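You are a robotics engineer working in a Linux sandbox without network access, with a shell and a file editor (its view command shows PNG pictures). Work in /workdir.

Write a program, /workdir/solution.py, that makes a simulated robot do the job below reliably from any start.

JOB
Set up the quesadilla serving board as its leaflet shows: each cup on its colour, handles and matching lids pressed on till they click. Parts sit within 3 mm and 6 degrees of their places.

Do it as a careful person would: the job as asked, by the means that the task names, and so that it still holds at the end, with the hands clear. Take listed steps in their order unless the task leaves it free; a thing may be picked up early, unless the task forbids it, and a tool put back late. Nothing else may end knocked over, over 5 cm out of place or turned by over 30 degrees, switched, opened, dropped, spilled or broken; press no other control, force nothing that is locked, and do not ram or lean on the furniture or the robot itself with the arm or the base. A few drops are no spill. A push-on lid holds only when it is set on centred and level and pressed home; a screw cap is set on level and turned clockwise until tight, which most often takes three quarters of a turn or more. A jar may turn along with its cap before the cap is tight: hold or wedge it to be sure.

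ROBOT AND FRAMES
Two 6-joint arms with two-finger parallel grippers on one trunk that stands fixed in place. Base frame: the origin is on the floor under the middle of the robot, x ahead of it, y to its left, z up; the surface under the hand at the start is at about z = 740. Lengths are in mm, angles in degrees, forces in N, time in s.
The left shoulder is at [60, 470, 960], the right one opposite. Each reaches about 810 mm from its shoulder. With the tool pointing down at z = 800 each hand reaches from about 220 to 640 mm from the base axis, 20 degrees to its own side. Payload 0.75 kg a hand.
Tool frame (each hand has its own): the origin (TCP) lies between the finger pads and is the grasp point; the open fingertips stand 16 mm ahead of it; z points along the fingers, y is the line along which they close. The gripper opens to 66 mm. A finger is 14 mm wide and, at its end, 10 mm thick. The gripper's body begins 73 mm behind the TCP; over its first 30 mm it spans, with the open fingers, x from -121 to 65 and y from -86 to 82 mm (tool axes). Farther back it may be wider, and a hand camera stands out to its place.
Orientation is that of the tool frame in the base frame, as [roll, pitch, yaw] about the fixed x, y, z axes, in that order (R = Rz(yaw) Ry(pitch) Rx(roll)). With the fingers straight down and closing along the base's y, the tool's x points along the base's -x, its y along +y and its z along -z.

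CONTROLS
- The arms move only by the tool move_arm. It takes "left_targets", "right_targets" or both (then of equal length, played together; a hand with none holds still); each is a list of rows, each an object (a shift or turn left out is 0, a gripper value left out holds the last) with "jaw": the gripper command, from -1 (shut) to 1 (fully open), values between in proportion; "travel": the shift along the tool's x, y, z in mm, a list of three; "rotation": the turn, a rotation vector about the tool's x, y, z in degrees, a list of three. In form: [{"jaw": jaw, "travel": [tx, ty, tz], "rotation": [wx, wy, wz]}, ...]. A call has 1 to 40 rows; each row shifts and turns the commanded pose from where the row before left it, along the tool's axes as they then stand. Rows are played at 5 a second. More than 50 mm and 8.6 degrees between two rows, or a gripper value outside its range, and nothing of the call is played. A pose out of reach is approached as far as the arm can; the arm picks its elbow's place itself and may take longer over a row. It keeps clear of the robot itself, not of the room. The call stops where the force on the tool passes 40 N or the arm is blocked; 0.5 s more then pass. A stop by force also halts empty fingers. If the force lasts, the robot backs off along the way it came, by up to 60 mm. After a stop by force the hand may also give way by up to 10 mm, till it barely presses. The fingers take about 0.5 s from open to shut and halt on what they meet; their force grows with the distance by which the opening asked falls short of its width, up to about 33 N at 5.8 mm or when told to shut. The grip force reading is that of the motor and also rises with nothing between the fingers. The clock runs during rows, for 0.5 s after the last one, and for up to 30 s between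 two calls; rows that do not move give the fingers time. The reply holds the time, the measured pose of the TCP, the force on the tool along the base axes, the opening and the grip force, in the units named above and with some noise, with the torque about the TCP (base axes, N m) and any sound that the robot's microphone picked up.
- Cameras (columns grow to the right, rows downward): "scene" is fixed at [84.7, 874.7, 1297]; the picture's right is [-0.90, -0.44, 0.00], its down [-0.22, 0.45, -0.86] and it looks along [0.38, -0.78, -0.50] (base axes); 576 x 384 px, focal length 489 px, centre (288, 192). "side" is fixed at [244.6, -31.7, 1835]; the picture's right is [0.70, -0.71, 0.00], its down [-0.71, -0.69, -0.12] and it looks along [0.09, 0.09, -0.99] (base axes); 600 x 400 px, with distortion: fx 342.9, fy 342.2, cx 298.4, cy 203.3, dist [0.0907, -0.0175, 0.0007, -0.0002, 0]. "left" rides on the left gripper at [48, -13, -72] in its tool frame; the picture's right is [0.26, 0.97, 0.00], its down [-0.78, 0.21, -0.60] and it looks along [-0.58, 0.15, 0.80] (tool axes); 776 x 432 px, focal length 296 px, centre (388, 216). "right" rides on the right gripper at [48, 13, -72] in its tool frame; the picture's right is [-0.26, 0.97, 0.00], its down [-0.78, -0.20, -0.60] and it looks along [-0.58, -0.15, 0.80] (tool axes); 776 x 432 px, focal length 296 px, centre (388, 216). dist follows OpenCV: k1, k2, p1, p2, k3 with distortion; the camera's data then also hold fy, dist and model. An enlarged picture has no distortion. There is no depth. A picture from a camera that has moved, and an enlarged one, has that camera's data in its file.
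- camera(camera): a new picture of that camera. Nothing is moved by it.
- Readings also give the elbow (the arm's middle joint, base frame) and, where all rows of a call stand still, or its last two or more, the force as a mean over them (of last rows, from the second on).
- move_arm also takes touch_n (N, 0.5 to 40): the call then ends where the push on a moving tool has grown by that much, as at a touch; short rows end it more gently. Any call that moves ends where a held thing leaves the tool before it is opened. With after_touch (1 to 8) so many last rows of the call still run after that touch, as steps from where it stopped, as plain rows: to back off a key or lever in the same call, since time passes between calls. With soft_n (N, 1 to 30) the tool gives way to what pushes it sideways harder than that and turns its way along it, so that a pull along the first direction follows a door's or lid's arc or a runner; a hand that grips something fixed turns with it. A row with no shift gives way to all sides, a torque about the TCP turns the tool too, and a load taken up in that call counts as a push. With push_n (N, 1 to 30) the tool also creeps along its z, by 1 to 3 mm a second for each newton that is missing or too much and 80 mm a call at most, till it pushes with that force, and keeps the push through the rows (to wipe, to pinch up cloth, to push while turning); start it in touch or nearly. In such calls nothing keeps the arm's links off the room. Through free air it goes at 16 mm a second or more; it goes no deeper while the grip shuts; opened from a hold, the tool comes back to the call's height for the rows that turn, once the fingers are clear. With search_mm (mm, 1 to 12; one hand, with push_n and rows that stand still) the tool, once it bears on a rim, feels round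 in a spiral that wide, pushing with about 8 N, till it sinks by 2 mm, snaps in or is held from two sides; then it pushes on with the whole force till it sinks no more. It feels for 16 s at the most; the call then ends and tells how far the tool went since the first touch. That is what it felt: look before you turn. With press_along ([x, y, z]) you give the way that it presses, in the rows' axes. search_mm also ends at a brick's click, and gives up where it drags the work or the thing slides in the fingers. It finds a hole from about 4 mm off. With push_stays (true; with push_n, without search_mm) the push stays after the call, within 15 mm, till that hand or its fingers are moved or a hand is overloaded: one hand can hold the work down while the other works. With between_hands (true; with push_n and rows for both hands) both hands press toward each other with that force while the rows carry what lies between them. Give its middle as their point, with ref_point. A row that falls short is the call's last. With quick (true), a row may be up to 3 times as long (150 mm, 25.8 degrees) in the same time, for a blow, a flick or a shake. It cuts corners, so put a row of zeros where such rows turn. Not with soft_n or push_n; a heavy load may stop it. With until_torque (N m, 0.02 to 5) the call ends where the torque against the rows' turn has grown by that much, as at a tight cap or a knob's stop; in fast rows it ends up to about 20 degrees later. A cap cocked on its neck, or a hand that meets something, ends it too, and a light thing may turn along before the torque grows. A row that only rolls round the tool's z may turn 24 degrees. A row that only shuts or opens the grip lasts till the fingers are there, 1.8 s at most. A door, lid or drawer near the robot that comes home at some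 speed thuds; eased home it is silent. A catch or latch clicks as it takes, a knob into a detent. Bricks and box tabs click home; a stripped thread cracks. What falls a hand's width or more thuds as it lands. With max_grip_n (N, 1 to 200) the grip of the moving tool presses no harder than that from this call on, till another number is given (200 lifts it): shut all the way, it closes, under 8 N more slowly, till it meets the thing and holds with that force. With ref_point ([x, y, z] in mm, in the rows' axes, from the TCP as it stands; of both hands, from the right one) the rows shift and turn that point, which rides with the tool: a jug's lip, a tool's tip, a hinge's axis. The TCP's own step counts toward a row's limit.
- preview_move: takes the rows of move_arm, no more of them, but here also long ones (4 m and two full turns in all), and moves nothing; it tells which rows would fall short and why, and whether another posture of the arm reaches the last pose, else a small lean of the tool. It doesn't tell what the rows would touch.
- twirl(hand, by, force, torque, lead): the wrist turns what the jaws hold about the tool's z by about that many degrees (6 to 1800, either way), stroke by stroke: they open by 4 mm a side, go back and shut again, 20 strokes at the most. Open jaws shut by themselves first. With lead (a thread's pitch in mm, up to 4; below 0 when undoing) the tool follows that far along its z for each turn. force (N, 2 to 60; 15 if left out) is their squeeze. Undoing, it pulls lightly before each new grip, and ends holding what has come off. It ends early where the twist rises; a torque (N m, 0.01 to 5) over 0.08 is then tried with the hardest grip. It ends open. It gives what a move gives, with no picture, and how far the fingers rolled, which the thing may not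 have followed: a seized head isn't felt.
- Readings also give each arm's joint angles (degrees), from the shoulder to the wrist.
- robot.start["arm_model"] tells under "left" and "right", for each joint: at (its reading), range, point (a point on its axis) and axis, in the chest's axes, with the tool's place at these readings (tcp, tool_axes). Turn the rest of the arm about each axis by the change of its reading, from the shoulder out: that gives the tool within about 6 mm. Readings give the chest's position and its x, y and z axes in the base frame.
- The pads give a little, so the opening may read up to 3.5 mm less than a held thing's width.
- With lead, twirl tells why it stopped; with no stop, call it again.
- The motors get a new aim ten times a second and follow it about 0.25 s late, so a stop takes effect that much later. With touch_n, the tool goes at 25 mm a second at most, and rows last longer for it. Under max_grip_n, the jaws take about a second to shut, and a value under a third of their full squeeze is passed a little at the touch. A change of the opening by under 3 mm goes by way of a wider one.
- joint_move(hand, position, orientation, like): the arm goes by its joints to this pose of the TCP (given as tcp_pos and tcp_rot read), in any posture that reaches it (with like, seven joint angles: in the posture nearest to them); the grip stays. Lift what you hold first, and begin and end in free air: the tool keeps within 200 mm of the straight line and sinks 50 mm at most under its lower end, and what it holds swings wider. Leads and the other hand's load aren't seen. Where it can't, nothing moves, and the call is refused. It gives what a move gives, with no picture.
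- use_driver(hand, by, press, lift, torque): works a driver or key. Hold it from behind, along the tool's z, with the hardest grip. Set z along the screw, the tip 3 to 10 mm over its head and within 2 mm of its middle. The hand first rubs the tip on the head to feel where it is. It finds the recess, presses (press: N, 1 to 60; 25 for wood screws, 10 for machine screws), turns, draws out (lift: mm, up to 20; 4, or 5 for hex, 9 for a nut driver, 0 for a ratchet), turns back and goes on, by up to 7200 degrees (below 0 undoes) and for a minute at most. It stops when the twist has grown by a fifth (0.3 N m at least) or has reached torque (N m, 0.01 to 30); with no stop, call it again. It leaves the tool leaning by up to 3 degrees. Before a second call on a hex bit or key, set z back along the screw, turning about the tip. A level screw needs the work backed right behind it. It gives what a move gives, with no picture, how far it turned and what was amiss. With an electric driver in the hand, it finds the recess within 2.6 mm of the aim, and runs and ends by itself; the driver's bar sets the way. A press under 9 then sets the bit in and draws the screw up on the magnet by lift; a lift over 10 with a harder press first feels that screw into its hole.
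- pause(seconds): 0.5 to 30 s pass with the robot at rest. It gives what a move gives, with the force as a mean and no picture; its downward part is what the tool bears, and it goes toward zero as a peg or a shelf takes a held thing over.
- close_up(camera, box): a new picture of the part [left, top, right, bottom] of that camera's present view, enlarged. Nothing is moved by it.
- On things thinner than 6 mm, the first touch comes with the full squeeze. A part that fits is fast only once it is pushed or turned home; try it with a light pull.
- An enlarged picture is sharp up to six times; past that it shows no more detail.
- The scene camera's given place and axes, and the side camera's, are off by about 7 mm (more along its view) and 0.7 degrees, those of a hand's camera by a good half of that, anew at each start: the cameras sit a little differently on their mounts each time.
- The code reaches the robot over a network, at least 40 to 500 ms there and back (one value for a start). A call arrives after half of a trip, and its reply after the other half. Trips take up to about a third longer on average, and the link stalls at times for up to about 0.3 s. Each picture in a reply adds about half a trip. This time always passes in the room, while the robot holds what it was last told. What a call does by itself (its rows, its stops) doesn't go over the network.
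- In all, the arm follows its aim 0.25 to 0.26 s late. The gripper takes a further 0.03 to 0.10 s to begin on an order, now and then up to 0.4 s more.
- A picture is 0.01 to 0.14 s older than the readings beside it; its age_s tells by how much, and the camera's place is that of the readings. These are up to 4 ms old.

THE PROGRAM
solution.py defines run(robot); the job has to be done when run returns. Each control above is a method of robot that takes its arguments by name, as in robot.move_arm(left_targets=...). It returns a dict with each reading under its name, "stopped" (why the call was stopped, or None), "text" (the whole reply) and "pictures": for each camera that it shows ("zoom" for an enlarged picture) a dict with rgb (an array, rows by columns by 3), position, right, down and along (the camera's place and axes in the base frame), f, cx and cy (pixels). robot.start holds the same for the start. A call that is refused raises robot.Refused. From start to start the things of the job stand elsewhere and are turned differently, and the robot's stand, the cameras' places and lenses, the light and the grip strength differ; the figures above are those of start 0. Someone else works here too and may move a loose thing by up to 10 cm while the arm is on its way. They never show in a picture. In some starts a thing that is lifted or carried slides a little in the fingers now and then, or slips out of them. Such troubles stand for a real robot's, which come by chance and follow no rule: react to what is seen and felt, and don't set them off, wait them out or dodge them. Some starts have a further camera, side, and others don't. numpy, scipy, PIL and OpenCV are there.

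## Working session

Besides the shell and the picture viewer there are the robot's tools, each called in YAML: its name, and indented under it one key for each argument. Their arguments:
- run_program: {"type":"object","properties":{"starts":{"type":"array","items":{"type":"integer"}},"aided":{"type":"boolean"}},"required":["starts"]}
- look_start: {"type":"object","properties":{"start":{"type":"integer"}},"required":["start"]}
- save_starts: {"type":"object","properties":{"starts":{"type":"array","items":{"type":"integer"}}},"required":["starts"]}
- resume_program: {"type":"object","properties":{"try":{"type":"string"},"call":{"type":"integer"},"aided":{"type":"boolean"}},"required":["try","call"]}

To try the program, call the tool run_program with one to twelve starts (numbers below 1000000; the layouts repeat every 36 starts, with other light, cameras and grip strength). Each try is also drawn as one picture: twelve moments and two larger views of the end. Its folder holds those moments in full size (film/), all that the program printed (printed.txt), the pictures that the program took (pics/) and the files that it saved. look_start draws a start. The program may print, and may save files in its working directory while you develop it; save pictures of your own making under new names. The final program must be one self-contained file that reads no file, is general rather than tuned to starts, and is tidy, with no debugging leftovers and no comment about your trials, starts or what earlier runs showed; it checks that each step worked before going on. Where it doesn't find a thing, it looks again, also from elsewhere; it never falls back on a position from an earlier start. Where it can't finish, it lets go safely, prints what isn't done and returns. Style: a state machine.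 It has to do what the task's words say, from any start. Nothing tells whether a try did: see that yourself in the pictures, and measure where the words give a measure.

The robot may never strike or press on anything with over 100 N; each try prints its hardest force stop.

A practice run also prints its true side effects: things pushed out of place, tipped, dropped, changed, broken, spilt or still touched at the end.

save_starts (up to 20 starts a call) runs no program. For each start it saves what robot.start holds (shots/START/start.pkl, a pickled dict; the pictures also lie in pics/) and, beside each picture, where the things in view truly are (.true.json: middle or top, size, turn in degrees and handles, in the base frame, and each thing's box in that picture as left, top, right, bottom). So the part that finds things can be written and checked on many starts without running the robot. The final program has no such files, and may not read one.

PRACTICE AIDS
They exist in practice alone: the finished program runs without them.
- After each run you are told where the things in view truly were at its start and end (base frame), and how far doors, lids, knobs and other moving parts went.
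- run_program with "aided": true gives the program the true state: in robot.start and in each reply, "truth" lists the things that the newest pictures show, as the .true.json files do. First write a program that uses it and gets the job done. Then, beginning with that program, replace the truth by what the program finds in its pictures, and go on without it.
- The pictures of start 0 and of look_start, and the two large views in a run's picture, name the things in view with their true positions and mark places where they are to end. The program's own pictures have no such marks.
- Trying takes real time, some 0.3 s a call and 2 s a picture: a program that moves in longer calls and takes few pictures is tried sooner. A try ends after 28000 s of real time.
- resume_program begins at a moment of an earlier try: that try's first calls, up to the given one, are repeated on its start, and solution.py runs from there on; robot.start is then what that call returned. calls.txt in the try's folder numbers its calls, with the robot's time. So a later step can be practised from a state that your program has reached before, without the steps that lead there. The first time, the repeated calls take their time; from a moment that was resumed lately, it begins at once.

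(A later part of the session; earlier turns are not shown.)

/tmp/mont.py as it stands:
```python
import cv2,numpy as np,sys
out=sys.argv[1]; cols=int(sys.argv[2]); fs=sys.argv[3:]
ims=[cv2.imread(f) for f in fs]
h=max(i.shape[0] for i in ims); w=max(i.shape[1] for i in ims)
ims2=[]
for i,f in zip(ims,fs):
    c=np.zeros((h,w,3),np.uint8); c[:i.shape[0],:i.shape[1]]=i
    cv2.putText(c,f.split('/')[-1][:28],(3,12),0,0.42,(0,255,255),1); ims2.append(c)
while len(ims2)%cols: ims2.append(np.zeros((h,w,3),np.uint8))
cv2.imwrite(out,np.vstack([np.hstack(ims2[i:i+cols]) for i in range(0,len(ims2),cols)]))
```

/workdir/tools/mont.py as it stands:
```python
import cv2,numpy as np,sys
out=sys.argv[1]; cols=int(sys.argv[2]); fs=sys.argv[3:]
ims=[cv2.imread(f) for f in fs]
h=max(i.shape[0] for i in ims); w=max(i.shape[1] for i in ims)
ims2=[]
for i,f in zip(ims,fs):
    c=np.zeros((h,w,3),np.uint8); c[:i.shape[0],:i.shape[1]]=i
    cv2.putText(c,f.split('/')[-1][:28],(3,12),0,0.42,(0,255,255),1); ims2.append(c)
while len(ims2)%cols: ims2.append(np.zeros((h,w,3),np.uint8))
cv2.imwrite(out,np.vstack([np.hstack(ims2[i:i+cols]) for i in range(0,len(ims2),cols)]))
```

View /tmp/m.png

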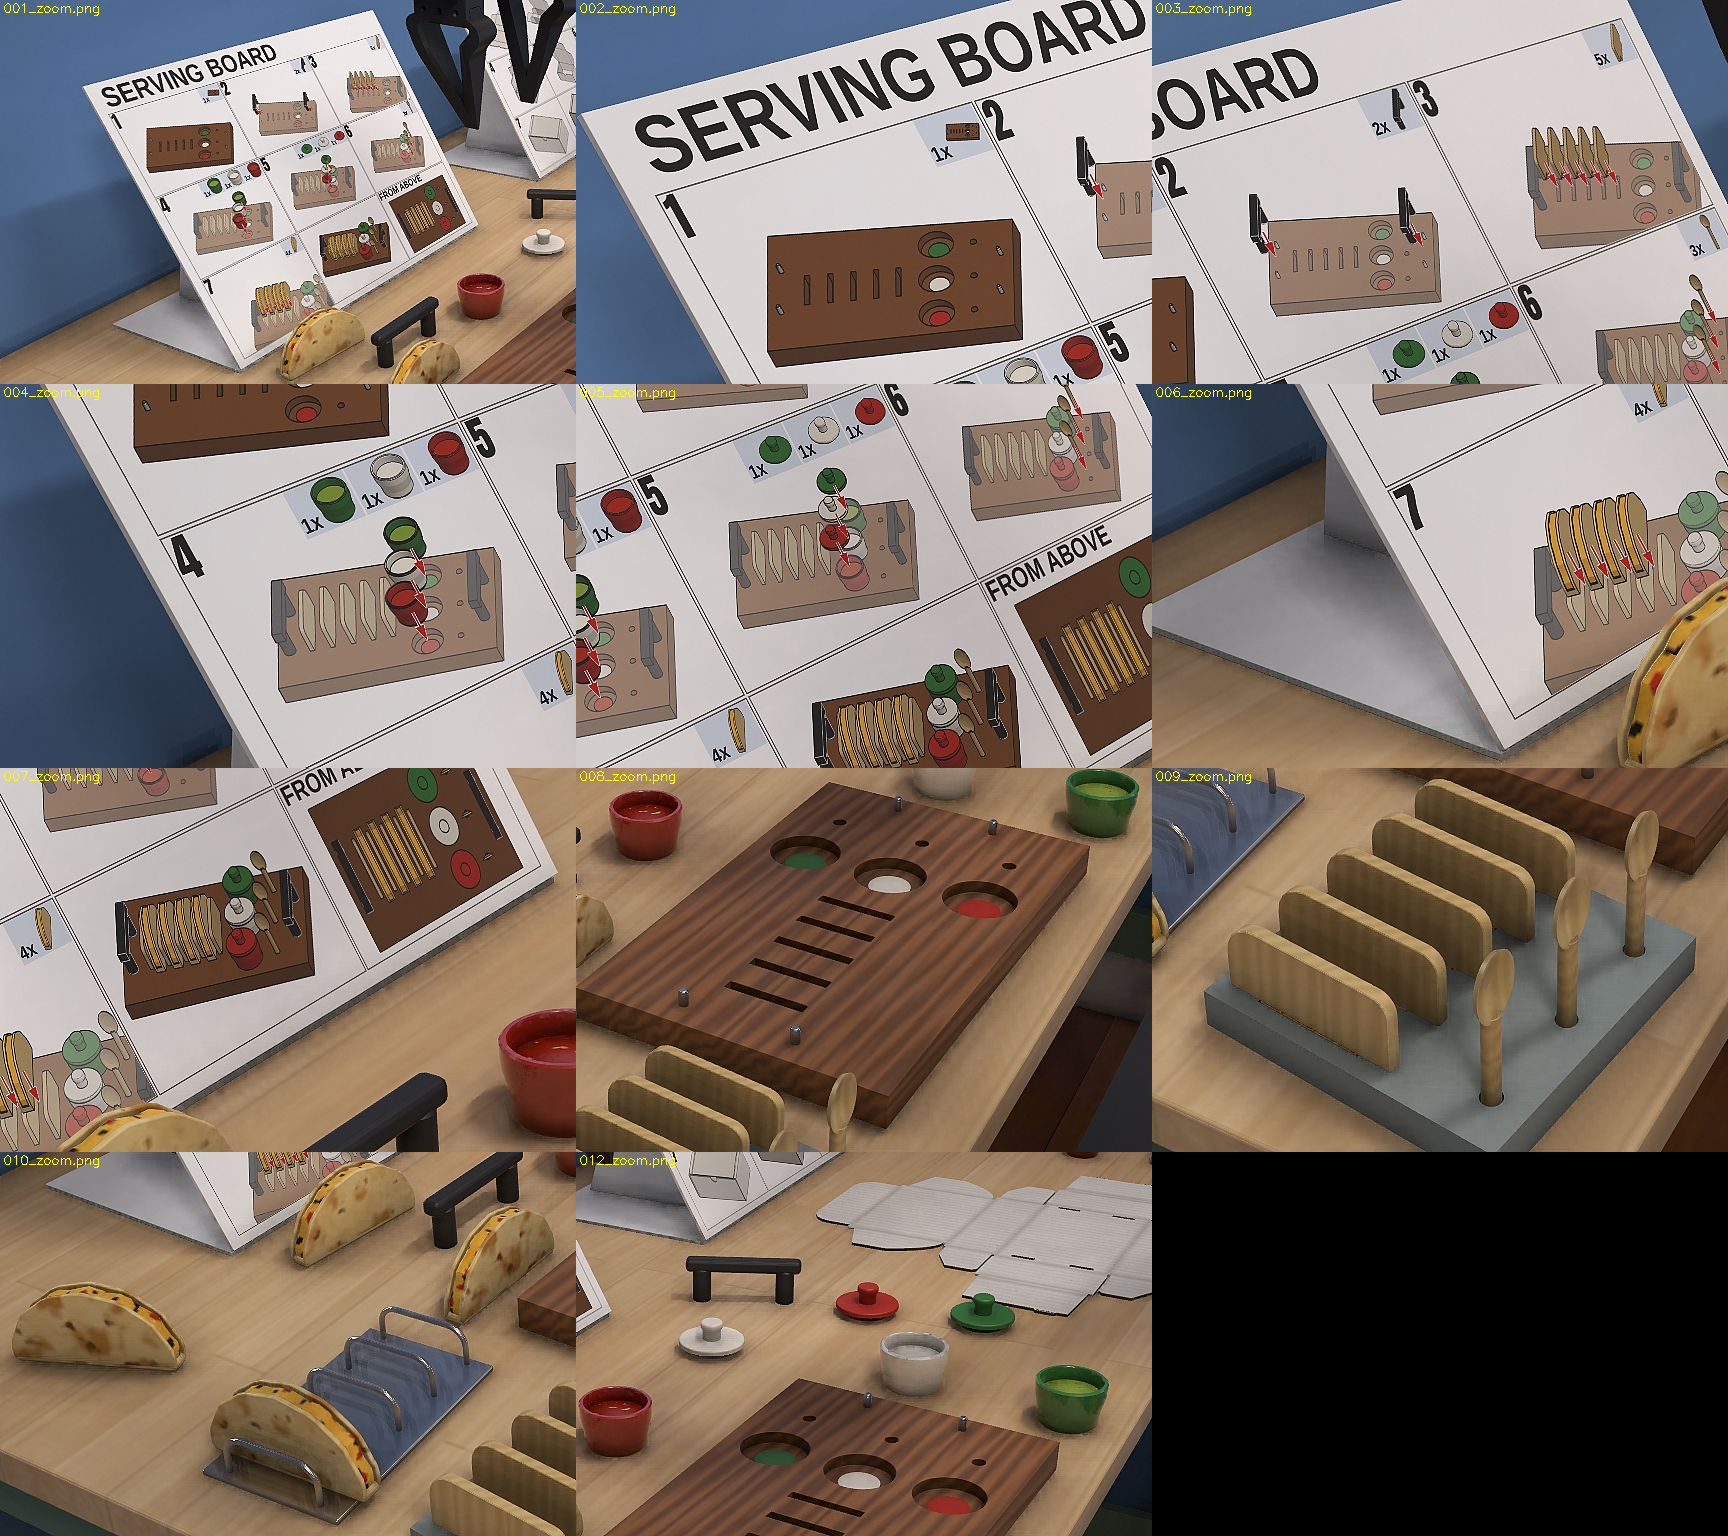

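View /workdir/runs/002_start4/film.png

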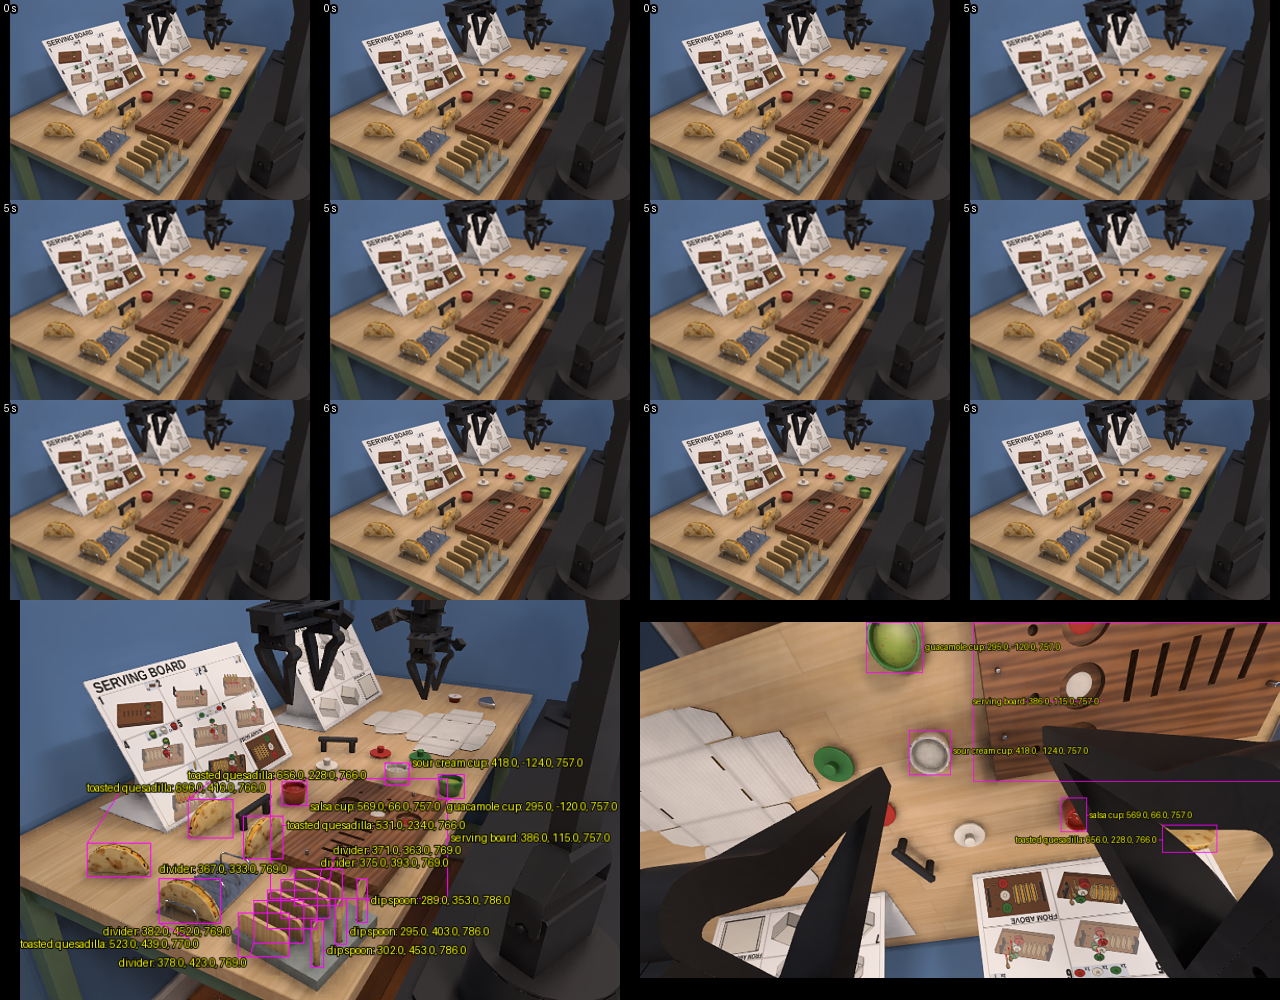

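```bash
cd /workdir; cat > /tmp/a.py <<'E'
import pickle,json,numpy as np,glob
for i in range(20):
    T={}
    for f in glob.glob(f'shots/{i}/pics/*.true.json'):
        for t in json.load(open(f))['things']:
            T[(t['name'],tuple(t['centre']))]=t
    s=pickle.load(open(f'shots/{i}/start.pkl','rb'))
    f=lambda n:[(int(k[1][0]),int(k[1][1]),int(T[k]['yaw'])) for k in sorted(T) if n in k[0]]
    d=np.array(f('divider')).mean(0).round()
    print(i,'B',f('board'),'D',d,'Q',f('ques'),'C',[c[:2] for c in f('cup')],'sc',s['pictures']['scene']['position'],'side',s['pictures']['side']['position'], s['left_tcp_pos'],s['right_tcp_pos'])
E
python3 /tmp/a.py
```

```text
0 B [(411, 115, -90)] D [380. 404. -87.] Q [(569, 374, -100), (576, 408, -100), (582, 441, -100), (632, 104, 169)] C [(301, -278), (529, -165), (424, -180)] sc [  84.7  874.7 1297. ] side [ 244.6  -31.7 1835. ] [419.1, 306.7, 1017.2] [345.4, -76.0, 1004.4]
1 B [(389, -75, -86)] D [374. 204. -83.] Q [(465, 224, 0), (554, 148, -93), (556, 182, -93), (591, 87, 87)] C [(453, -311), (466, -403), (591, -103)] sc [ 170.6  716.6 1100.2] side [ 596.5  -79.8 1801.2] [332.2, 123.2, 1010.3] [263.4, -121.5, 1087.4]
2 B [(381, -93, -88)] D [390. 199. -81.] Q [(496, 162, 4), (528, -11, 1), (581, 118, -93), (586, 220, -93)] C [(501, -520), (420, -402), (699, -348)] sc [ -41.1  953.3 1266.4] side [ 615.5 -139.7 1800.3] [277.3, 85.6, 1085.3] [329.7, -129.8, 1057.3]
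3 B [(395, -80, -90)] D [396. 191. -87.] Q [(515, 173, -95), (570, -40, -28), (587, 60, -62), (663, 225, -140)] C [(305, -281), (459, -341), (595, -172)] sc [-217.5  495.8 1234.9] side [  93.2 -305.3 2122.8] [345.8, 77.4, 1002.7] [344.3, -237.5, 1019.7]
4 B [(386, 115, -92)] D [375. 393. -97.] Q [(523, 439, -88), (531, 234, 179), (656, 228, -7), (696, 416, 111)] C [(295, -120), (569, 66), (418, -124)] sc [  77.1  846.7 1245.6] side [ 191.7 -117.  1772. ] [398.8, 313.1, 1065.2] [347.3, -66.6, 977.7]
5 B [(398, 77, -89)] D [430. 356. -86.] Q [(263, 160, 3), (550, 284, -90), (550, 386, -90), (608, 196, 35)] C [(350, -178), (414, -264), (553, -56)] sc [  96.4 1180.6 1338.1] side [ 257.7 -151.5 1816.2] [432.8, 396.6, 1029.1] [285.7, -50.2, 1054.0]
6 B [(412, 18, -92)] D [380. 296. -89.] Q [(491, 287, 173), (563, -66, 153), (645, 284, -92), (648, 121, -149)] C [(311, -206), (483, -227), (298, -335)] sc [ 268.8 -852.  1221.9] side [ 256.4 -309.4 1762.4] [368.4, 196.8, 986.3] [317.4, -157.3, 1037.4]
7 B [(388, 127, -87)] D [410. 388. -93.] Q [(564, 373, -90), (564, 407, -90), (565, 441, -90), (648, 362, -177)] C [(306, -132), (488, -141), (581, -22)] sc [  91.3  858.7 1141.7] side [ 170.9 -135.6 1748.4] [314.9, 321.2, 1048.6] [352.8, -16.5, 955.3]
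8 B [(424, 83, -88)] D [447. 354. -91.] Q [(598, 438, 93), (600, 284, -90), (600, 318, -90), (685, 321, -12)] C [(373, -135), (502, -141), (654, 78)] sc [ 163.2  883.1 1133.4] side [ 279.1  207.  1812. ] [307.1, 177.2, 1087.0] [286.0, -47.7, 1059.6]
9 B [(425, 54, -90)] D [423. 358. -91.] Q [(504, 329, 176), (614, 260, -95), (616, 294, -95), (664, 73, 102)] C [(393, -208), (474, -155), (723, -178)] sc [  53.3  776.9 1180.5] side [ 360.   267.6 1774.5] [404.6, 214.4, 1007.8] [333.6, -118.2, 1037.2]
10 B [(399, -68, -90)] D [379. 186. -94.] Q [(534, 286, 97), (589, 178, -88), (590, 144, -88), (591, 110, -88)] C [(301, -335), (385, -282), (678, -366)] sc [  18.1 -816.2 1239.8] side [ 289.1 -350.5 1763.2] [335.3, 114.8, 1051.7] [356.8, -218.5, 1041.8]
11 B [(379, 26, -92)] D [394. 287. -89.] Q [(477, 312, -175), (544, 139, -2), (590, 129, 163), (641, 280, -7)] C [(321, -221), (681, -189), (562, -254)] sc [ 196.7 -797.9 1223.2] side [  84.4 -173.6 2098.4] [368.8, 197.4, 994.0] [336.4, -109.8, 1019.9]
12 B [(388, -94, -90)] D [ 412.  184. -107.] Q [(550, 134, -90), (550, 202, -90), (625, -70, -172), (685, 160, -11)] C [(309, -297), (418, -302), (525, -307)] sc [  76.8 -829.3 1227.9] side [ 612.4  107.8 2118.5] [342.3, 88.6, 979.8] [327.8, -133.2, 993.1]
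13 B [(392, 23, -86)] D [387. 309. -89.] Q [(539, 336, -80), (551, 269, -80), (580, 57, -64), (664, 303, -174)] C [(317, -221), (622, -156), (423, -237)] sc [ 315.7 -846.6 1113.5] side [ 168.5 -120.7 1757.6] [362.4, 209.0, 999.5] [338.5, -103.0, 1020.8]
14 B [(396, 14, 94)] D [377. 277. -86.] Q [(518, 373, -78), (581, 306, -86), (584, 273, -86), (589, 205, -86)] C [(316, -218), (406, -203), (526, -267)] sc [  53.2  772.9 1244.1] side [ 105.2  201.4 2139.9] [272.2, 100.1, 1057.9] [339.9, -97.0, 1022.6]
15 B [(404, 29, -89)] D [388. 288. -94.] Q [(529, 323, -85), (611, 174, 85), (643, 83, 179), (664, 256, 172)] C [(380, -347), (607, -124), (475, -190)] sc [ 243.7  814.1 1120.4] side [ 665.5  -57.4 2138.8] [334.7, 116.7, 1029.9] [335.1, -114.8, 1039.8]
16 B [(387, 12, -88)] D [374. 268. -98.] Q [(459, 337, 176), (550, 234, -90), (550, 336, -90), (672, 329, 68)] C [(315, -214), (404, -234), (505, -374)] sc [  27.9 1144.9 1188.3] side [ 284.4 -211.7 1788.4] [431.3, 293.7, 1007.4] [336.9, -106.1, 983.6]
17 B [(376, 32, -88)] D [397. 301. -84.] Q [(521, 274, -94), (525, 342, -94), (582, 72, -174), (658, 328, -151)] C [(509, -301), (594, -352), (435, -218)] sc [ 241.6  850.3 1178.7] side [ 468.7 -399.2 2119. ] [307.6, 175.0, 1079.8] [336.5, -110.8, 1026.4]
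18 B [(389, -28, -89)] D [396. 232. -91.] Q [(558, 90, 13), (563, 228, -87), (618, -92, 17), (646, 179, 175)] C [(395, -250), (367, -331), (608, -428)] sc [ 133.5 1083.2 1238.3] side [ 687.8   74.5 1773.4] [348.4, 63.0, 1032.5] [361.3, -211.2, 1033.8]
19 B [(434, -129, -90)] D [447. 135. -90.] Q [(317, 150, -10), (519, 189, 1), (606, 196, -90), (628, -86, 95)] C [(353, -507), (667, -326), (390, -419)] sc [ 388.7  692.3 1200.1] side [ 288.  -334.  1778.4] [284.9, 55.9, 1061.7] [355.7, -220.1, 1066.6]
```

```bash
cd /workdir; cat > solution.py <<'E'
import numpy as np, pickle, time, os, sys
from scipy.spatial.transform import Rotation as Rot
def run(robot):
    print(os.getcwd(), sys.version, os.cpu_count())
    def show(tag,r,t0):
        print(tag, round(time.time()-t0,2), r.get('time_s'), r.get('left_tcp_pos'), r.get('left_tcp_rot'), r.get('left_contact_force'), r.get('left_opening'), r['stopped'], list(r.get('pictures',{})))
    t0=time.time()
    r=robot.move_arm(left_targets=[{'travel':[0,0,0]}]); show('zero',r,t0); print(r['text']); print(list(r))
    for k in range(3):
        t0=time.time(); r=robot.move_arm(left_targets=[{'travel':[0,0,0]}]); show('zero',r,t0)
    t0=time.time(); r=robot.move_arm(left_targets=[{'travel':[0,-40,25]}]*5); show('go',r,t0)
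    t0=time.time(); r=robot.pause(seconds=1); show('pause',r,t0); print(r['text'])
    for k in range(2):
        t0=time.time(); r=robot.move_arm(left_targets=[{'travel':[0,0,0]}]); show('zero',r,t0)
    for k in range(5):
        t0=time.time(); r=robot.move_arm(left_targets=[{'travel':[0,1,0]}]); show('y+1',r,t0)
    for k in range(5):
        t0=time.time(); r=robot.move_arm(left_targets=[{'travel':[0,-1,0]}]); show('y-1',r,t0)
    for k in range(5):
        t0=time.time(); r=robot.move_arm(left_targets=[{'travel':[1,0,0]}]); show('x+1',r,t0)
    for k in range(5):
        t0=time.time(); r=robot.move_arm(left_targets=[{'travel':[-1,0,0]}]); show('x-1',r,t0)
    t0=time.time(); r=robot.camera(camera='left'); print(time.time()-t0, r['text'], list(r))
    t0=time.time(); r=robot.close_up(camera='left',box=[194,0,582,216]); print(time.time()-t0, r['text'], r['pictures']['zoom']['rgb'].shape)
    t0=time.time(); r=robot.preview_move(left_targets=[{'travel':[-400,0,0]}]); print(time.time()-t0, r['text'], list(r))
    t0=time.time(); r=robot.move_arm(left_targets=[{'jaw':-1}]); show('shut',r,t0)
    t0=time.time(); r=robot.close_up(camera='left',box=[291,108,485,216]); print(time.time()-t0, r['text'], r['pictures']['zoom']['rgb'].shape)
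    t0=time.time(); r=robot.move_arm(left_targets=[{'jaw':0}]); show('half',r,t0)
    t0=time.time(); r=robot.joint_move(hand='left',position=[380,115,900],orientation=[180,0,180]); show('jm',r,t0);print(r['text'])
    t0=time.time(); r=robot.close_up(camera='left',box=[0,0,776,432]); print(time.time()-t0, r['text'], r['pictures']['zoom']['rgb'].shape)
E
```

```text
(no output)
```

run_program:
  starts: [4]

```text
start 4: the program ran to its end; ended at 38 s after 36 calls; force stops 0; side effects: none; picture: runs/003_start4/film.png
truly, at the start (base frame, mm): serving board middle [386.0, 115.0, 757.0], turned -92.0 degrees; divider middle [382.0, 452.0, 769.0], turned -97.0 degrees; divider middle [378.0, 423.0, 769.0], turned -97.0 degrees; divider middle [375.0, 393.0, 769.0], turned -97.0 degrees; divider middle [371.0, 363.0, 769.0], turned -97.0 degrees; divider middle [367.0, 333.0, 769.0], turned -97.0 degrees; dip spoon middle [302.0, 453.0, 786.0], turned -97.0 degrees; dip spoon middle [295.0, 403.0, 786.0], turned -97.0 degrees; dip spoon middle [289.0, 353.0, 786.0], turned -97.0 degrees; toasted quesadilla middle [523.0, 439.0, 770.0], turned -88.0 degrees; toasted quesadilla middle [696.0, 416.0, 766.0], turned 111.0 degrees; toasted quesadilla middle [531.0, 234.0, 766.0], turned 179.0 degrees; toasted quesadilla middle [656.0, 228.0, 766.0], turned -7.0 degrees; salsa cup middle [569.0, 66.0, 757.0], turned 132.0 degrees; sour cream cup middle [418.0, -124.0, 757.0], turned 50.0 degrees; guacamole cup middle [295.0, -120.0, 757.0], turned 125.0 degrees
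truly, at the end (base frame, mm): serving board middle [386.0, 115.0, 757.0], turned -92.0 degrees; divider middle [382.0, 452.0, 769.0], turned -97.0 degrees; divider middle [378.0, 423.0, 769.0], turned -97.0 degrees; divider middle [375.0, 393.0, 769.0], turned -97.0 degrees; divider middle [371.0, 363.0, 769.0], turned -97.0 degrees; divider middle [367.0, 333.0, 769.0], turned -97.0 degrees; dip spoon middle [302.0, 453.0, 786.0], turned -97.0 degrees; dip spoon middle [295.0, 403.0, 786.0], turned -97.0 degrees; dip spoon middle [289.0, 353.0, 786.0], turned -97.0 degrees; toasted quesadilla middle [523.0, 439.0, 770.0], turned -88.0 degrees; toasted quesadilla middle [696.0, 416.0, 766.0], turned 111.0 degrees; toasted quesadilla middle [531.0, 234.0, 766.0], turned 179.0 degrees; toasted quesadilla middle [656.0, 228.0, 766.0], turned -7.0 degrees; salsa cup middle [569.0, 66.0, 757.0], turned 132.0 degrees; sour cream cup middle [418.0, -124.0, 757.0], turned 50.0 degrees; guacamole cup middle [295.0, -120.0, 757.0], turned 125.0 degrees
.1] [179.4, -0.7, -180.0] [-4.0, 4.2, -2.6] 66.1 None []
y-1 0.73 20.5 [397.8, 116.4, 936.4] [179.4, -0.7, 179.9] [-4.7, 5.2, -1.7] 66.1 None []
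x+1 0.71 21.6 [397.0, 115.5, 936.7] [179.4, -0.7, 179.9] [-3.8, 4.9, -2.3] 66.1 None []
x+1 0.57 22.6 [396.7, 114.9, 937.0] [179.4, -0.6, 179.9] [-1.1, 1.4, 0.1] 66.1 None []
x+1 0.7 23.7 [396.3, 114.5, 937.0] [179.4, -0.6, 179.9] [1.4, -2.3, 1.1] 66.1 None []
x+1 0.58 24.7 [395.6, 114.4, 936.3] [179.4, -0.7, 179.9] [3.3, -2.6, 1.7] 66.1 None []
x+1 0.59 25.8 [394.0, 113.9, 935.2] [179.3, -0.7, 179.9] [5.0, -3.3, 1.4] 66.1 None []
x-1 0.57 26.8 [393.9, 113.9, 935.1] [179.3, -0.7, 179.9] [0.0, -0.3, -1.3] 66.1 None []
x-1 0.59 27.9 [393.9, 114.0, 935.1] [179.3, -0.7, 179.9] [-0.2, -0.6, -0.6] 66.1 None []
x-1 0.89 28.9 [394.0, 113.9, 935.2] [179.3, -0.7, 179.9] [-3.4, 3.3, -1.5] 66.1 None []
x-1 0.55 30.0 [394.6, 114.3, 935.7] [179.3, -0.7, -180.0] [-4.6, 4.3, -1.3] 66.1 None []
x-1 0.58 31.0 [395.4, 114.6, 935.8] [179.3, -0.7, -180.0] [-5.4, 3.9, -2.0] 66.1 None []
1.2041666507720947 taken ['stopped', 'text', 'taken', 'pictures']
0.984912633895874 2.00 times; it has an f, cx and cy of its own (432, 776, 3)
0.3913283348083496 left hand would fall short: row 1 (row 1: the arm is stretched; short by 284.0 mm and 0.0 degrees; no clear posture reaches the last pose from here) ['stopped', 'text', 'left hand would fall short', 'pictures']
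shut 0.75 33.9 [396.2, 114.6, 937.9] [179.3, -0.6, -180.0] [-0.7, 0.8, 0.6] 0.3 None []
1.1433262825012207 4.00 times; it has an f, cx and cy of its own (432, 776, 3)
half 0.7 35.7 [396.5, 114.4, 937.9] [179.3, -0.5, 180.0] [-1.4, 0.1, 0.0] 33.1 None []
jm 0.68 36.9 [380.9, 117.1, 894.7] [179.2, -0.6, -180.0] [2.5, -2.7, 1.5] 33.1 None []
time_s: 36.9
left_tcp_pos: [380.9, 117.1, 894.7]
left_tcp_rot: [179.2, -0.6, -180.0]
left_contact_force: [2.5, -2.7, 1.5]
left_ft_torque: [0.07, 0.06, -0.04]
left_opening: 33.1
left_grip_force: 0.0
left_joint angles: [47.7, 29.0, 0.0, 80.4, -0.1, 71.7, 47.7]
left_elbow: [195.9, 323.5, 1197.1]
right_tcp_pos: [346.7, -66.5, 976.9]
right_tcp_rot: [-179.2, -0.3, -179.8]
right_contact_force: [0.5, 0.2, -0.7]
right_ft_torque: [0.01, 0.03, 0.02]
right_opening: 66.0
right_grip_force: 0.2
right_joint angles: [54.7, 29.2, 0.0, 63.9, -0.2, 87.8, 54.4]
right_elbow: [177.5, -312.0, 1190.9]
chest position: [-0.0, 0.0, 960.0]
chest axes: [[1.0, 0.0, 0.0], [0.0, 1.0, 0.0], [0.0, 0.0, 1.0]]
1.0186073780059814 1.00 times; it has an f, cx and cy of its own (432, 776, 3)
```

```bash
cd /workdir; d=$(ls -d runs/* | tail -1); cat $d/printed.txt; ls $d/pics | head -30
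```

```text
/workdir/runs/003_start4 3.13.15 (main, Aug  5 2026, 12:25:43) [GCC 15.3.0] 2
zero 0.55 1.0 [398.7, 313.0, 1065.1] [179.8, -0.6, -180.0] [-0.4, 0.1, 0.1] 66.1 None []
time_s: 1.0
left_tcp_pos: [398.7, 313.0, 1065.1]
left_tcp_rot: [179.8, -0.6, -180.0]
left_contact_force: [-0.4, 0.1, 0.1]
left_mean force: [0.47, -0.94, 1.2]
left_ft_torque: [0.08, 0.14, 0.0]
left_opening: 66.1
left_grip_force: 0.1
left_joint angles: [24.8, 3.1, 0.0, 85.2, 0.1, 92.3, 24.7]
left_elbow: [129.1, 438.8, 1257.7]
right_tcp_pos: [347.4, -66.7, 977.6]
right_tcp_rot: [-179.3, -0.4, -179.9]
right_contact_force: [2.1, 1.6, 0.8]
right_mean force: [1.51, 1.78, 1.14]
right_ft_torque: [-0.09, 0.13, -0.01]
right_opening: 66.0
right_grip_force: 0.1
right_joint angles: [54.6, 29.3, 0.0, 63.6, -0.1, 88.0, 54.4]
right_elbow: [177.5, -312.0, 1190.9]
left joints allow a turn about the tool's z of: [200.0, -150.0]
chest position: [-0.0, 0.0, 960.0]
chest axes: [[1.0, 0.0, 0.0], [0.0, 1.0, 0.0], [0.0, 0.0, 1.0]]
['stopped', 'text', 'time_s', 'left_tcp_pos', 'left_tcp_rot', 'left_contact_force', 'left_mean force', 'left_ft_torque', 'left_opening', 'left_grip_force', 'left_joint angles', 'left_elbow', 'right_tcp_pos', 'right_tcp_rot', 'right_contact_force', 'right_mean force', 'right_ft_torque', 'right_opening', 'right_grip_force', 'right_joint angles', 'right_elbow', "left joints allow a turn about the tool's z of", 'chest position', 'chest axes', 'pictures']
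zero 0.62 2.0 [398.8, 313.0, 1065.1] [179.8, -0.6, -180.0] [-0.8, -0.6, 1.6] 66.1 None []
zero 0.53 3.1 [398.8, 313.0, 1065.0] [179.8, -0.6, -180.0] [0.0, 0.0, 1.6] 66.1 None []
zero 0.66 4.1 [398.8, 313.0, 1065.0] [179.8, -0.6, -180.0] [0.7, -0.5, -0.2] 66.1 None []
go 0.95 6.0 [397.0, 116.6, 939.5] [179.5, -0.7, 179.9] [-4.7, 4.7, -1.2] 66.1 None []
pause 1.08 7.8 [397.7, 114.4, 939.4] [179.6, -0.5, 179.9] [-5.6, 5.3, -1.3] 66.1 None []
time_s: 7.8
left_tcp_pos: [397.7, 114.4, 939.4]
left_tcp_rot: [179.6, -0.5, 179.9]
left_contact_force: [-5.6, 5.3, -1.3]
left_mean force: [-5.45, 5.79, -0.99]
left_ft_torque: [0.02, 0.07, -0.03]
left_opening: 66.1
left_grip_force: 0.1
left_joint angles: [46.4, 29.0, 0.0, 71.4, 0.1, 80.2, 46.3]
left_elbow: [194.6, 328.4, 1193.9]
right_tcp_pos: [347.1, -66.6, 977.3]
right_tcp_rot: [-179.2, -0.4, -179.8]
right_contact_force: [1.2, 1.7, 0.4]
right_mean force: [0.77, 0.78, 0.7]
right_ft_torque: [-0.04, 0.06, -0.01]
right_opening: 66.0
right_grip_force: 0.1
right_joint angles: [54.6, 29.3, 0.0, 63.7, -0.1, 87.9, 54.4]
right_elbow: [177.5, -312.0, 1190.9]
chest position: [-0.0, 0.0, 960.0]
chest axes: [[1.0, 0.0, 0.0], [0.0, 1.0, 0.0], [0.0, 0.0, 1.0]]
zero 0.56 8.9 [397.9, 114.2, 939.6] [179.6, -0.5, 179.9] [-5.2, 5.1, -0.4] 66.1 None []
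zero 0.59 9.9 [398.0, 114.0, 939.6] [179.7, -0.4, 179.9] [-3.6, 5.1, -0.6] 66.1 None []
y+1 0.52 11.0 [398.1, 113.9, 939.6] [179.7, -0.4, 179.9] [-0.1, 0.6, 1.1] 66.1 None []
y+1 0.61 12.0 [398.3, 114.1, 939.0] [179.7, -0.4, 180.0] [3.0, -3.7, 2.3] 66.1 None []
y+1 0.81 13.1 [398.3, 114.9, 938.4] [179.6, -0.5, -180.0] [3.8, -3.1, 2.6] 66.1 None []
y+1 0.56 14.2 [398.5, 115.4, 938.1] [179.6, -0.5, -180.0] [3.0, -3.0, 1.9] 66.1 None []
y+1 0.52 15.2 [398.0, 117.2, 935.9] [179.4, -0.7, -180.0] [2.8, -3.7, 2.7] 66.1 None []
y-1 0.55 16.3 [398.2, 117.5, 935.7] [179.3, -0.7, -180.0] [3.1, -4.1, 1.7] 66.1 None []
y-1 0.55 17.4 [398.2, 117.6, 935.7] [179.3, -0.7, -180.0] [1.0, 0.3, -1.0] 66.1 None []
y-1 0.76 18.4 [398.3, 117.6, 935.8] [179.3, -0.7, -180.0] [-1.8, 2.8, -1.7] 66.1 None []
y-1 0.59 19.5 [398.4, 117.3, 936.1] [179.4, -0.7, -180.0] [-4.0, 4.2, -2.6] 66.1 None []
y-1 0.73 20.5 [397.8, 116.4, 936.4] [179.4, -0.7, 179.9] [-4.7, 5.2, -1.7] 66.1 None []
x+1 0.71 21.6 [397.0, 115.5, 936.7] [179.4, -0.7, 179.9] [-3.8, 4.9, -2.3] 66.1 None []
x+1 0.57 22.6 [396.7, 114.9, 937.0] [179.4, -0.6, 179.9] [-1.1, 1.4, 0.1] 66.1 None []
x+1 0.7 23.7 [396.3, 114.5, 937.0] [179.4, -0.6, 179.9] [1.4, -2.3, 1.1] 66.1 None []
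x+1 0.58 24.7 [395.6, 114.4, 936.3] [179.4, -0.7, 179.9] [3.3, -2.6, 1.7] 66.1 None []
x+1 0.59 25.8 [394.0, 113.9, 935.2] [179.3, -0.7, 179.9] [5.0, -3.3, 1.4] 66.1 None []
x-1 0.57 26.8 [393.9, 113.9, 935.1] [179.3, -0.7, 179.9] [0.0, -0.3, -1.3] 66.1 None []
x-1 0.59 27.9 [393.9, 114.0, 935.1] [179.3, -0.7, 179.9] [-0.2, -0.6, -0.6] 66.1 None []
x-1 0.89 28.9 [394.0, 113.9, 935.2] [179.3, -0.7, 179.9] [-3.4, 3.3, -1.5] 66.1 None []
x-1 0.55 30.0 [394.6, 114.3, 935.7] [179.3, -0.7, -180.0] [-4.6, 4.3, -1.3] 66.1 None []
x-1 0.58 31.0 [395.4, 114.6, 935.8] [179.3, -0.7, -180.0] [-5.4, 3.9, -2.0] 66.1 None []
1.2041666507720947 taken ['stopped', 'text', 'taken', 'pictures']
0.984912633895874 2.00 times; it has an f, cx and cy of its own (432, 776, 3)
0.3913283348083496 left hand would fall short: row 1 (row 1: the arm is stretched; short by 284.0 mm and 0.0 degrees; no clear posture reaches the last pose from here) ['stopped', 'text', 'left hand would fall short', 'pictures']
shut 0.75 33.9 [396.2, 114.6, 937.9] [179.3, -0.6, -180.0] [-0.7, 0.8, 0.6] 0.3 None []
1.1433262825012207 4.00 times; it has an f, cx and cy of its own (432, 776, 3)
half 0.7 35.7 [396.5, 114.4, 937.9] [179.3, -0.5, 180.0] [-1.4, 0.1, 0.0] 33.1 None []
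jm 0.68 36.9 [380.9, 117.1, 894.7] [179.2, -0.6, -180.0] [2.5, -2.7, 1.5] 33.1 None []
time_s: 36.9
left_tcp_pos: [380.9, 117.1, 894.7]
left_tcp_rot: [179.2, -0.6, -180.0]
left_contact_force: [2.5, -2.7, 1.5]
left_ft_torque: [0.07, 0.06, -0.04]
left_opening: 33.1
left_grip_force: 0.0
left_joint angles: [47.7, 29.0, 0.0, 80.4, -0.1, 71.7, 47.7]
left_elbow: [195.9, 323.5, 1197.1]
right_tcp_pos: [346.7, -66.5, 976.9]
right_tcp_rot: [-179.2, -0.3, -179.8]
right_contact_force: [0.5, 0.2, -0.7]
right_ft_torque: [0.01, 0.03, 0.02]
right_opening: 66.0
right_grip_force: 0.2
right_joint angles: [54.7, 29.2, 0.0, 63.9, -0.2, 87.8, 54.4]
right_elbow: [177.5, -312.0, 1190.9]
chest position: [-0.0, 0.0, 960.0]
chest axes: [[1.0, 0.0, 0.0], [0.0, 1.0, 0.0], [0.0, 0.0, 1.0]]
1.0186073780059814 1.00 times; it has an f, cx and cy of its own (432, 776, 3)
000_left.json
000_left.png
000_right.json
000_right.png
000_scene.json
000_scene.png
000_side.json
000_side.png
034_left.json
034_left.png
035_zoom.json
035_zoom.png
039_zoom.json
039_zoom.png
042_zoom.json
042_zoom.png
```

```bash
cd /workdir; d=$(ls -d runs/* | tail -1); python3 tools/mont.py /tmp/m.png 2 $d/pics/034_left.png $d/pics/03[59]_zoom.png $d/pics/042_zoom.png; cat $d/pics/039_zoom.json; cat $d/calls.txt | tail -12
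```

```text
{"position": [348.5, 100.5, 1010.7], "right": [-0.2552, 0.9668, 0.0135], "down": [0.7818, 0.1981, 0.5913], "along": [0.569, 0.1615, -0.8064], "f": 1184.0, "cx": 388.0, "cy": 432.0, "age_s": 0.1}25 27.9 s move_arm
26 28.9 s move_arm
27 30.0 s move_arm
28 31.0 s move_arm
29 31.4 s camera
30 31.9 s close_up
31 32.4 s preview_move
32 33.9 s move_arm
33 34.2 s close_up
34 35.7 s move_arm
35 36.9 s joint_move
36 37.2 s close_up
```

View /tmp/m.png

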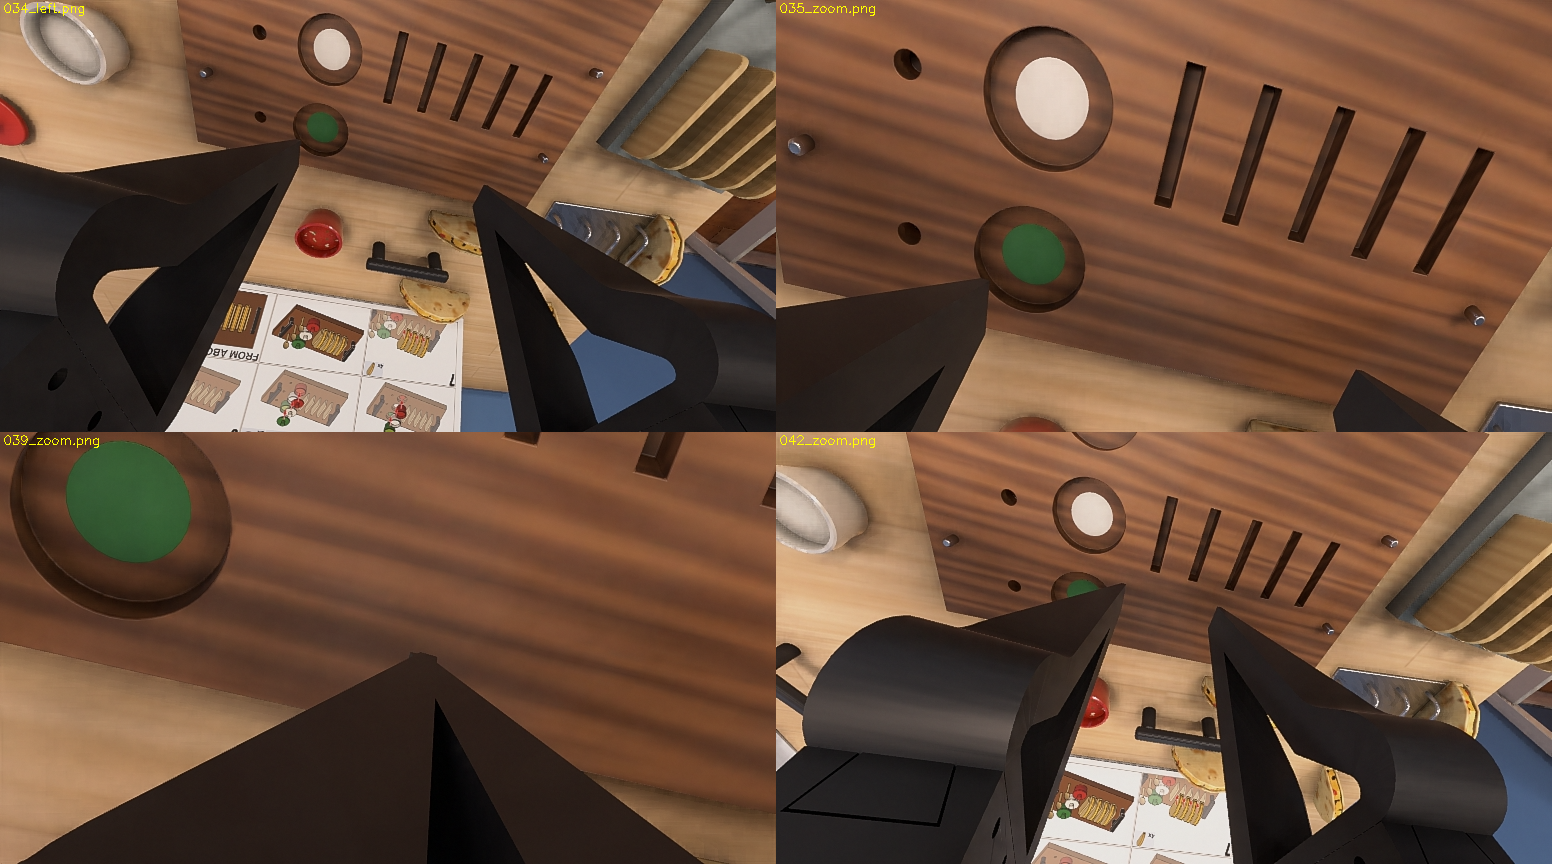

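```bash
cd /workdir; which gcc cc g++ clang; cat > /tmp/a.py <<'E'
import pickle,json,numpy as np,glob
np.set_printoptions(suppress=True,precision=1,linewidth=200)
for i in range(20):
    s=pickle.load(open(f'shots/{i}/start.pkl','rb'))
    m=s['arm_model']
    out=[]
    for a in ('left','right'):
        P=np.array(m[a]['point']); 
        out+=[P[1], np.array([np.linalg.norm(P[3]-P[1]),np.linalg.norm(P[5]-P[3]),np.linalg.norm(np.array(m[a]['tcp'])-P[5])])]
    p=s['pictures']['left']
    print(i,s['chest position'],*out,p['f'],s['pictures']['right']['f'],s['pictures']['scene']['f'],p['rgb'].shape, 'dist' in p, 'dist' in s['pictures']['scene'])
E
python3 /tmp/a.py
cat > solution.py <<'E'
import numpy as np, pickle, time, os, sys
def run(robot):
    L=[]
    def zoom(cam,box):
        r=robot.close_up(camera=cam,box=[int(b) for b in box]); L.append(r['pictures']['zoom'])
    def proj(p,X):
        d=np.array(X)-p['position']; z=d@p['along']; return p['cx']+p['f']*d@p['right']/z, p['cy']+p['f']*d@p['down']/z
    def at(cam,X,k=6):
        p=robot.start['pictures'][cam]; u,v=proj(p,X); h,w=p['rgb'].shape[:2]
        u=min(max(u,w/2/k),w-w/2/k); v=min(max(v,h/2/k),h-h/2/k)
        zoom(cam,[u-w/2/k,v-h/2/k,u+w/2/k,v+h/2/k])
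    r=robot.joint_move(hand='left',position=[300,650,1050],orientation=[180,0,180])
    r=robot.joint_move(hand='right',position=[300,-550,1050],orientation=[180,0,180])
    at('side',[386,115,764],4); at('side',[386,40,764]); at('side',[386,190,764])
    at('side',[350,393,764]); at('side',[550,400,764]); at('side',[550,200,764]); at('side',[550,-120,764])
    at('scene',[386,115,764],2.5); at('scene',[386,40,764]); at('scene',[386,200,764]); at('scene',[295,430,790]);  at('scene',[380,430,790]); at('scene',[696,416,766]); at('scene',[523,439,766]); at('scene',[569,66,757]); at('scene',[590,200,757]); at('scene',[600,-150,757])
    pickle.dump(L,open('zooms.pkl','wb'))
E
```

```text
0 [-0.0, -0.1, 959.8] [ 60. 470.   0.] [305.9 300.  199.7] [  60. -470.    0.] [305.8 300.  199.7] 296.0 296.0 489.0 (432, 776, 3) False False
1 [0.0, -0.1, 960.0] [ 60. 470.   0.] [305.8 300.  199.7] [  60. -470.    0.] [305.9 300.  199.7] 296.0 296.0 523.6 (432, 776, 3) False False
2 [-0.0, 0.1, 960.0] [ 60. 470.   0.] [305.8 299.9 199.7] [  60. -470.    0.] [305.9 300.  199.7] 296.0 296.0 527.5 (432, 776, 3) False False
3 [0.1, 0.1, 960.0] [ 60. 470.   0.] [305.9 299.9 199.7] [  60. -470.    0.] [305.8 300.  199.8] 296.0 296.0 500.3 (432, 776, 3) False False
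4 [-0.0, 0.0, 960.0] [ 60. 470.   0.] [305.8 300.  199.7] [  60. -470.    0.] [305.8 300.  199.7] 296.0 296.0 486.2 (432, 776, 3) False False
5 [0.0, -0.0, 960.0] [ 60. 470.   0.] [305.8 300.  199.8] [  60. -470.    0.] [305.9 299.9 199.7] 296.0 296.0 527.5 (432, 776, 3) False False
6 [0.1, -0.0, 959.9] [ 60. 470.   0.] [305.9 300.  199.8] [  60. -470.    0.] [305.9 299.9 199.8] 296.0 296.0 488.4 (432, 776, 3) False False
7 [0.0, -0.0, 960.0] [ 60. 470.   0.] [305.8 300.  199.7] [  60. -470.    0.] [305.8 300.  199.8] 296.0 296.0 527.5 (432, 776, 3) False False
8 [0.1, -0.1, 960.1] [ 60. 470.   0.] [305.9 300.  199.8] [  60. -470.    0.] [305.8 300.  199.7] 296.0 296.0 527.5 (432, 776, 3) False False
9 [-0.1, -0.3, 960.1] [ 60. 470.   0.] [305.9 300.  199.7] [  60. -470.    0.] [305.8 300.  199.7] 296.0 296.0 490.0 (432, 776, 3) False False
10 [0.0, 0.0, 960.0] [ 60. 470.   0.] [305.9 300.  199.8] [  60. -470.    0.] [305.9 300.  199.8] 296.0 296.0 527.5 (432, 776, 3) False False
11 [0.1, -0.1, 960.0] [ 60. 470.   0.] [305.9 300.  199.7] [  60. -470.    0.] [305.9 300.  199.7] 296.0 296.0 481.3 (432, 776, 3) False False
12 [0.0, -0.2, 960.1] [ 60. 470.   0.] [305.9 300.  199.7] [  60. -470.    0.] [305.9 299.9 199.7] 296.0 296.0 527.5 (432, 776, 3) False False
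13 [-0.0, 0.0, 959.9] [ 60. 470.   0.] [305.9 300.  199.7] [  60. -470.    0.] [305.8 300.  199.7] 296.0 296.0 492.9 (432, 776, 3) False False
14 [0.0, -0.2, 960.0] [ 60. 470.   0.] [305.8 300.1 199.7] [  60. -470.    0.] [305.8 300.  199.8] 296.0 296.0 500.5 (432, 776, 3) False False
15 [0.0, -0.0, 960.0] [ 60. 470.   0.] [305.8 300.  199.7] [  60. -470.    0.] [305.8 300.  199.7] 296.0 296.0 494.9 (432, 776, 3) False False
16 [0.0, -0.1, 959.9] [ 60. 470.   0.] [305.9 300.  199.7] [  60. -470.    0.] [305.9 300.  199.7] 296.0 296.0 527.5 (432, 776, 3) False False
17 [-0.1, -0.1, 959.8] [ 60. 470.   0.] [305.8 300.  199.7] [  60. -470.    0.] [305.8 300.  199.8] 296.0 296.0 505.9 (432, 776, 3) False False
18 [0.0, -0.0, 960.0] [ 60. 470.   0.] [305.9 300.1 199.7] [  60. -470.    0.] [305.8 300.  199.8] 296.0 296.0 527.5 (432, 776, 3) False False
19 [-0.1, 0.0, 960.3] [ 60. 470.   0.] [305.8 300.  199.7] [  60. -470.    0.] [305.9 300.  199.8] 296.0 296.0 495.1 (432, 776, 3) False Falsewhich: no gcc in (/usr/local/sbin:/usr/local/bin:/usr/sbin:/usr/bin:/sbin:/bin)
which: no cc in (/usr/local/sbin:/usr/local/bin:/usr/sbin:/usr/bin:/sbin:/bin)
which: no g++ in (/usr/local/sbin:/usr/local/bin:/usr/sbin:/usr/bin:/sbin:/bin)
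which: no clang in (/usr/local/sbin:/usr/local/bin:/usr/sbin:/usr/bin:/sbin:/bin)
```

run_program:
  starts: [4]

```text
start 4: the program ran to its end; ended at 14 s after 19 calls; force stops 0; side effects: none; picture: runs/004_start4/film.png
truly, at the start (base frame, mm): serving board middle [386.0, 115.0, 757.0], turned -92.0 degrees; divider middle [382.0, 452.0, 769.0], turned -97.0 degrees; divider middle [378.0, 423.0, 769.0], turned -97.0 degrees; divider middle [375.0, 393.0, 769.0], turned -97.0 degrees; divider middle [371.0, 363.0, 769.0], turned -97.0 degrees; divider middle [367.0, 333.0, 769.0], turned -97.0 degrees; dip spoon middle [302.0, 453.0, 786.0], turned -97.0 degrees; dip spoon middle [295.0, 403.0, 786.0], turned -97.0 degrees; dip spoon middle [289.0, 353.0, 786.0], turned -97.0 degrees; toasted quesadilla middle [523.0, 439.0, 770.0], turned -88.0 degrees; toasted quesadilla middle [696.0, 416.0, 766.0], turned 111.0 degrees; toasted quesadilla middle [531.0, 234.0, 766.0], turned 179.0 degrees; toasted quesadilla middle [656.0, 228.0, 766.0], turned -7.0 degrees; salsa cup middle [569.0, 66.0, 757.0], turned 132.0 degrees; sour cream cup middle [418.0, -124.0, 757.0], turned 50.0 degrees; guacamole cup middle [295.0, -120.0, 757.0], turned 125.0 degrees
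truly, at the end (base frame, mm): serving board middle [386.0, 115.0, 757.0], turned -92.0 degrees; divider middle [382.0, 452.0, 769.0], turned -97.0 degrees; divider middle [378.0, 423.0, 769.0], turned -97.0 degrees; divider middle [375.0, 393.0, 769.0], turned -97.0 degrees; divider middle [371.0, 363.0, 769.0], turned -97.0 degrees; divider middle [367.0, 333.0, 769.0], turned -97.0 degrees; dip spoon middle [302.0, 453.0, 786.0], turned -97.0 degrees; dip spoon middle [295.0, 403.0, 786.0], turned -97.0 degrees; dip spoon middle [289.0, 353.0, 786.0], turned -97.0 degrees; toasted quesadilla middle [523.0, 439.0, 770.0], turned -88.0 degrees; toasted quesadilla middle [696.0, 416.0, 766.0], turned 111.0 degrees; toasted quesadilla middle [531.0, 234.0, 766.0], turned 179.0 degrees; toasted quesadilla middle [656.0, 228.0, 766.0], turned -7.0 degrees; salsa cup middle [569.0, 66.0, 757.0], turned 132.0 degrees; sour cream cup middle [418.0, -124.0, 757.0], turned 50.0 degrees; guacamole cup middle [295.0, -120.0, 757.0], turned 125.0 degrees
```

```bash
cd /workdir; d=$(ls -d runs/* | tail -1); python3 tools/mont.py /tmp/m.png 3 $(ls $d/pics/*zoom.png | head -9);  python3 tools/mont.py /tmp/m2.png 3 $(ls $d/pics/*zoom.png | tail -8)
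```

```text
(no output)
```

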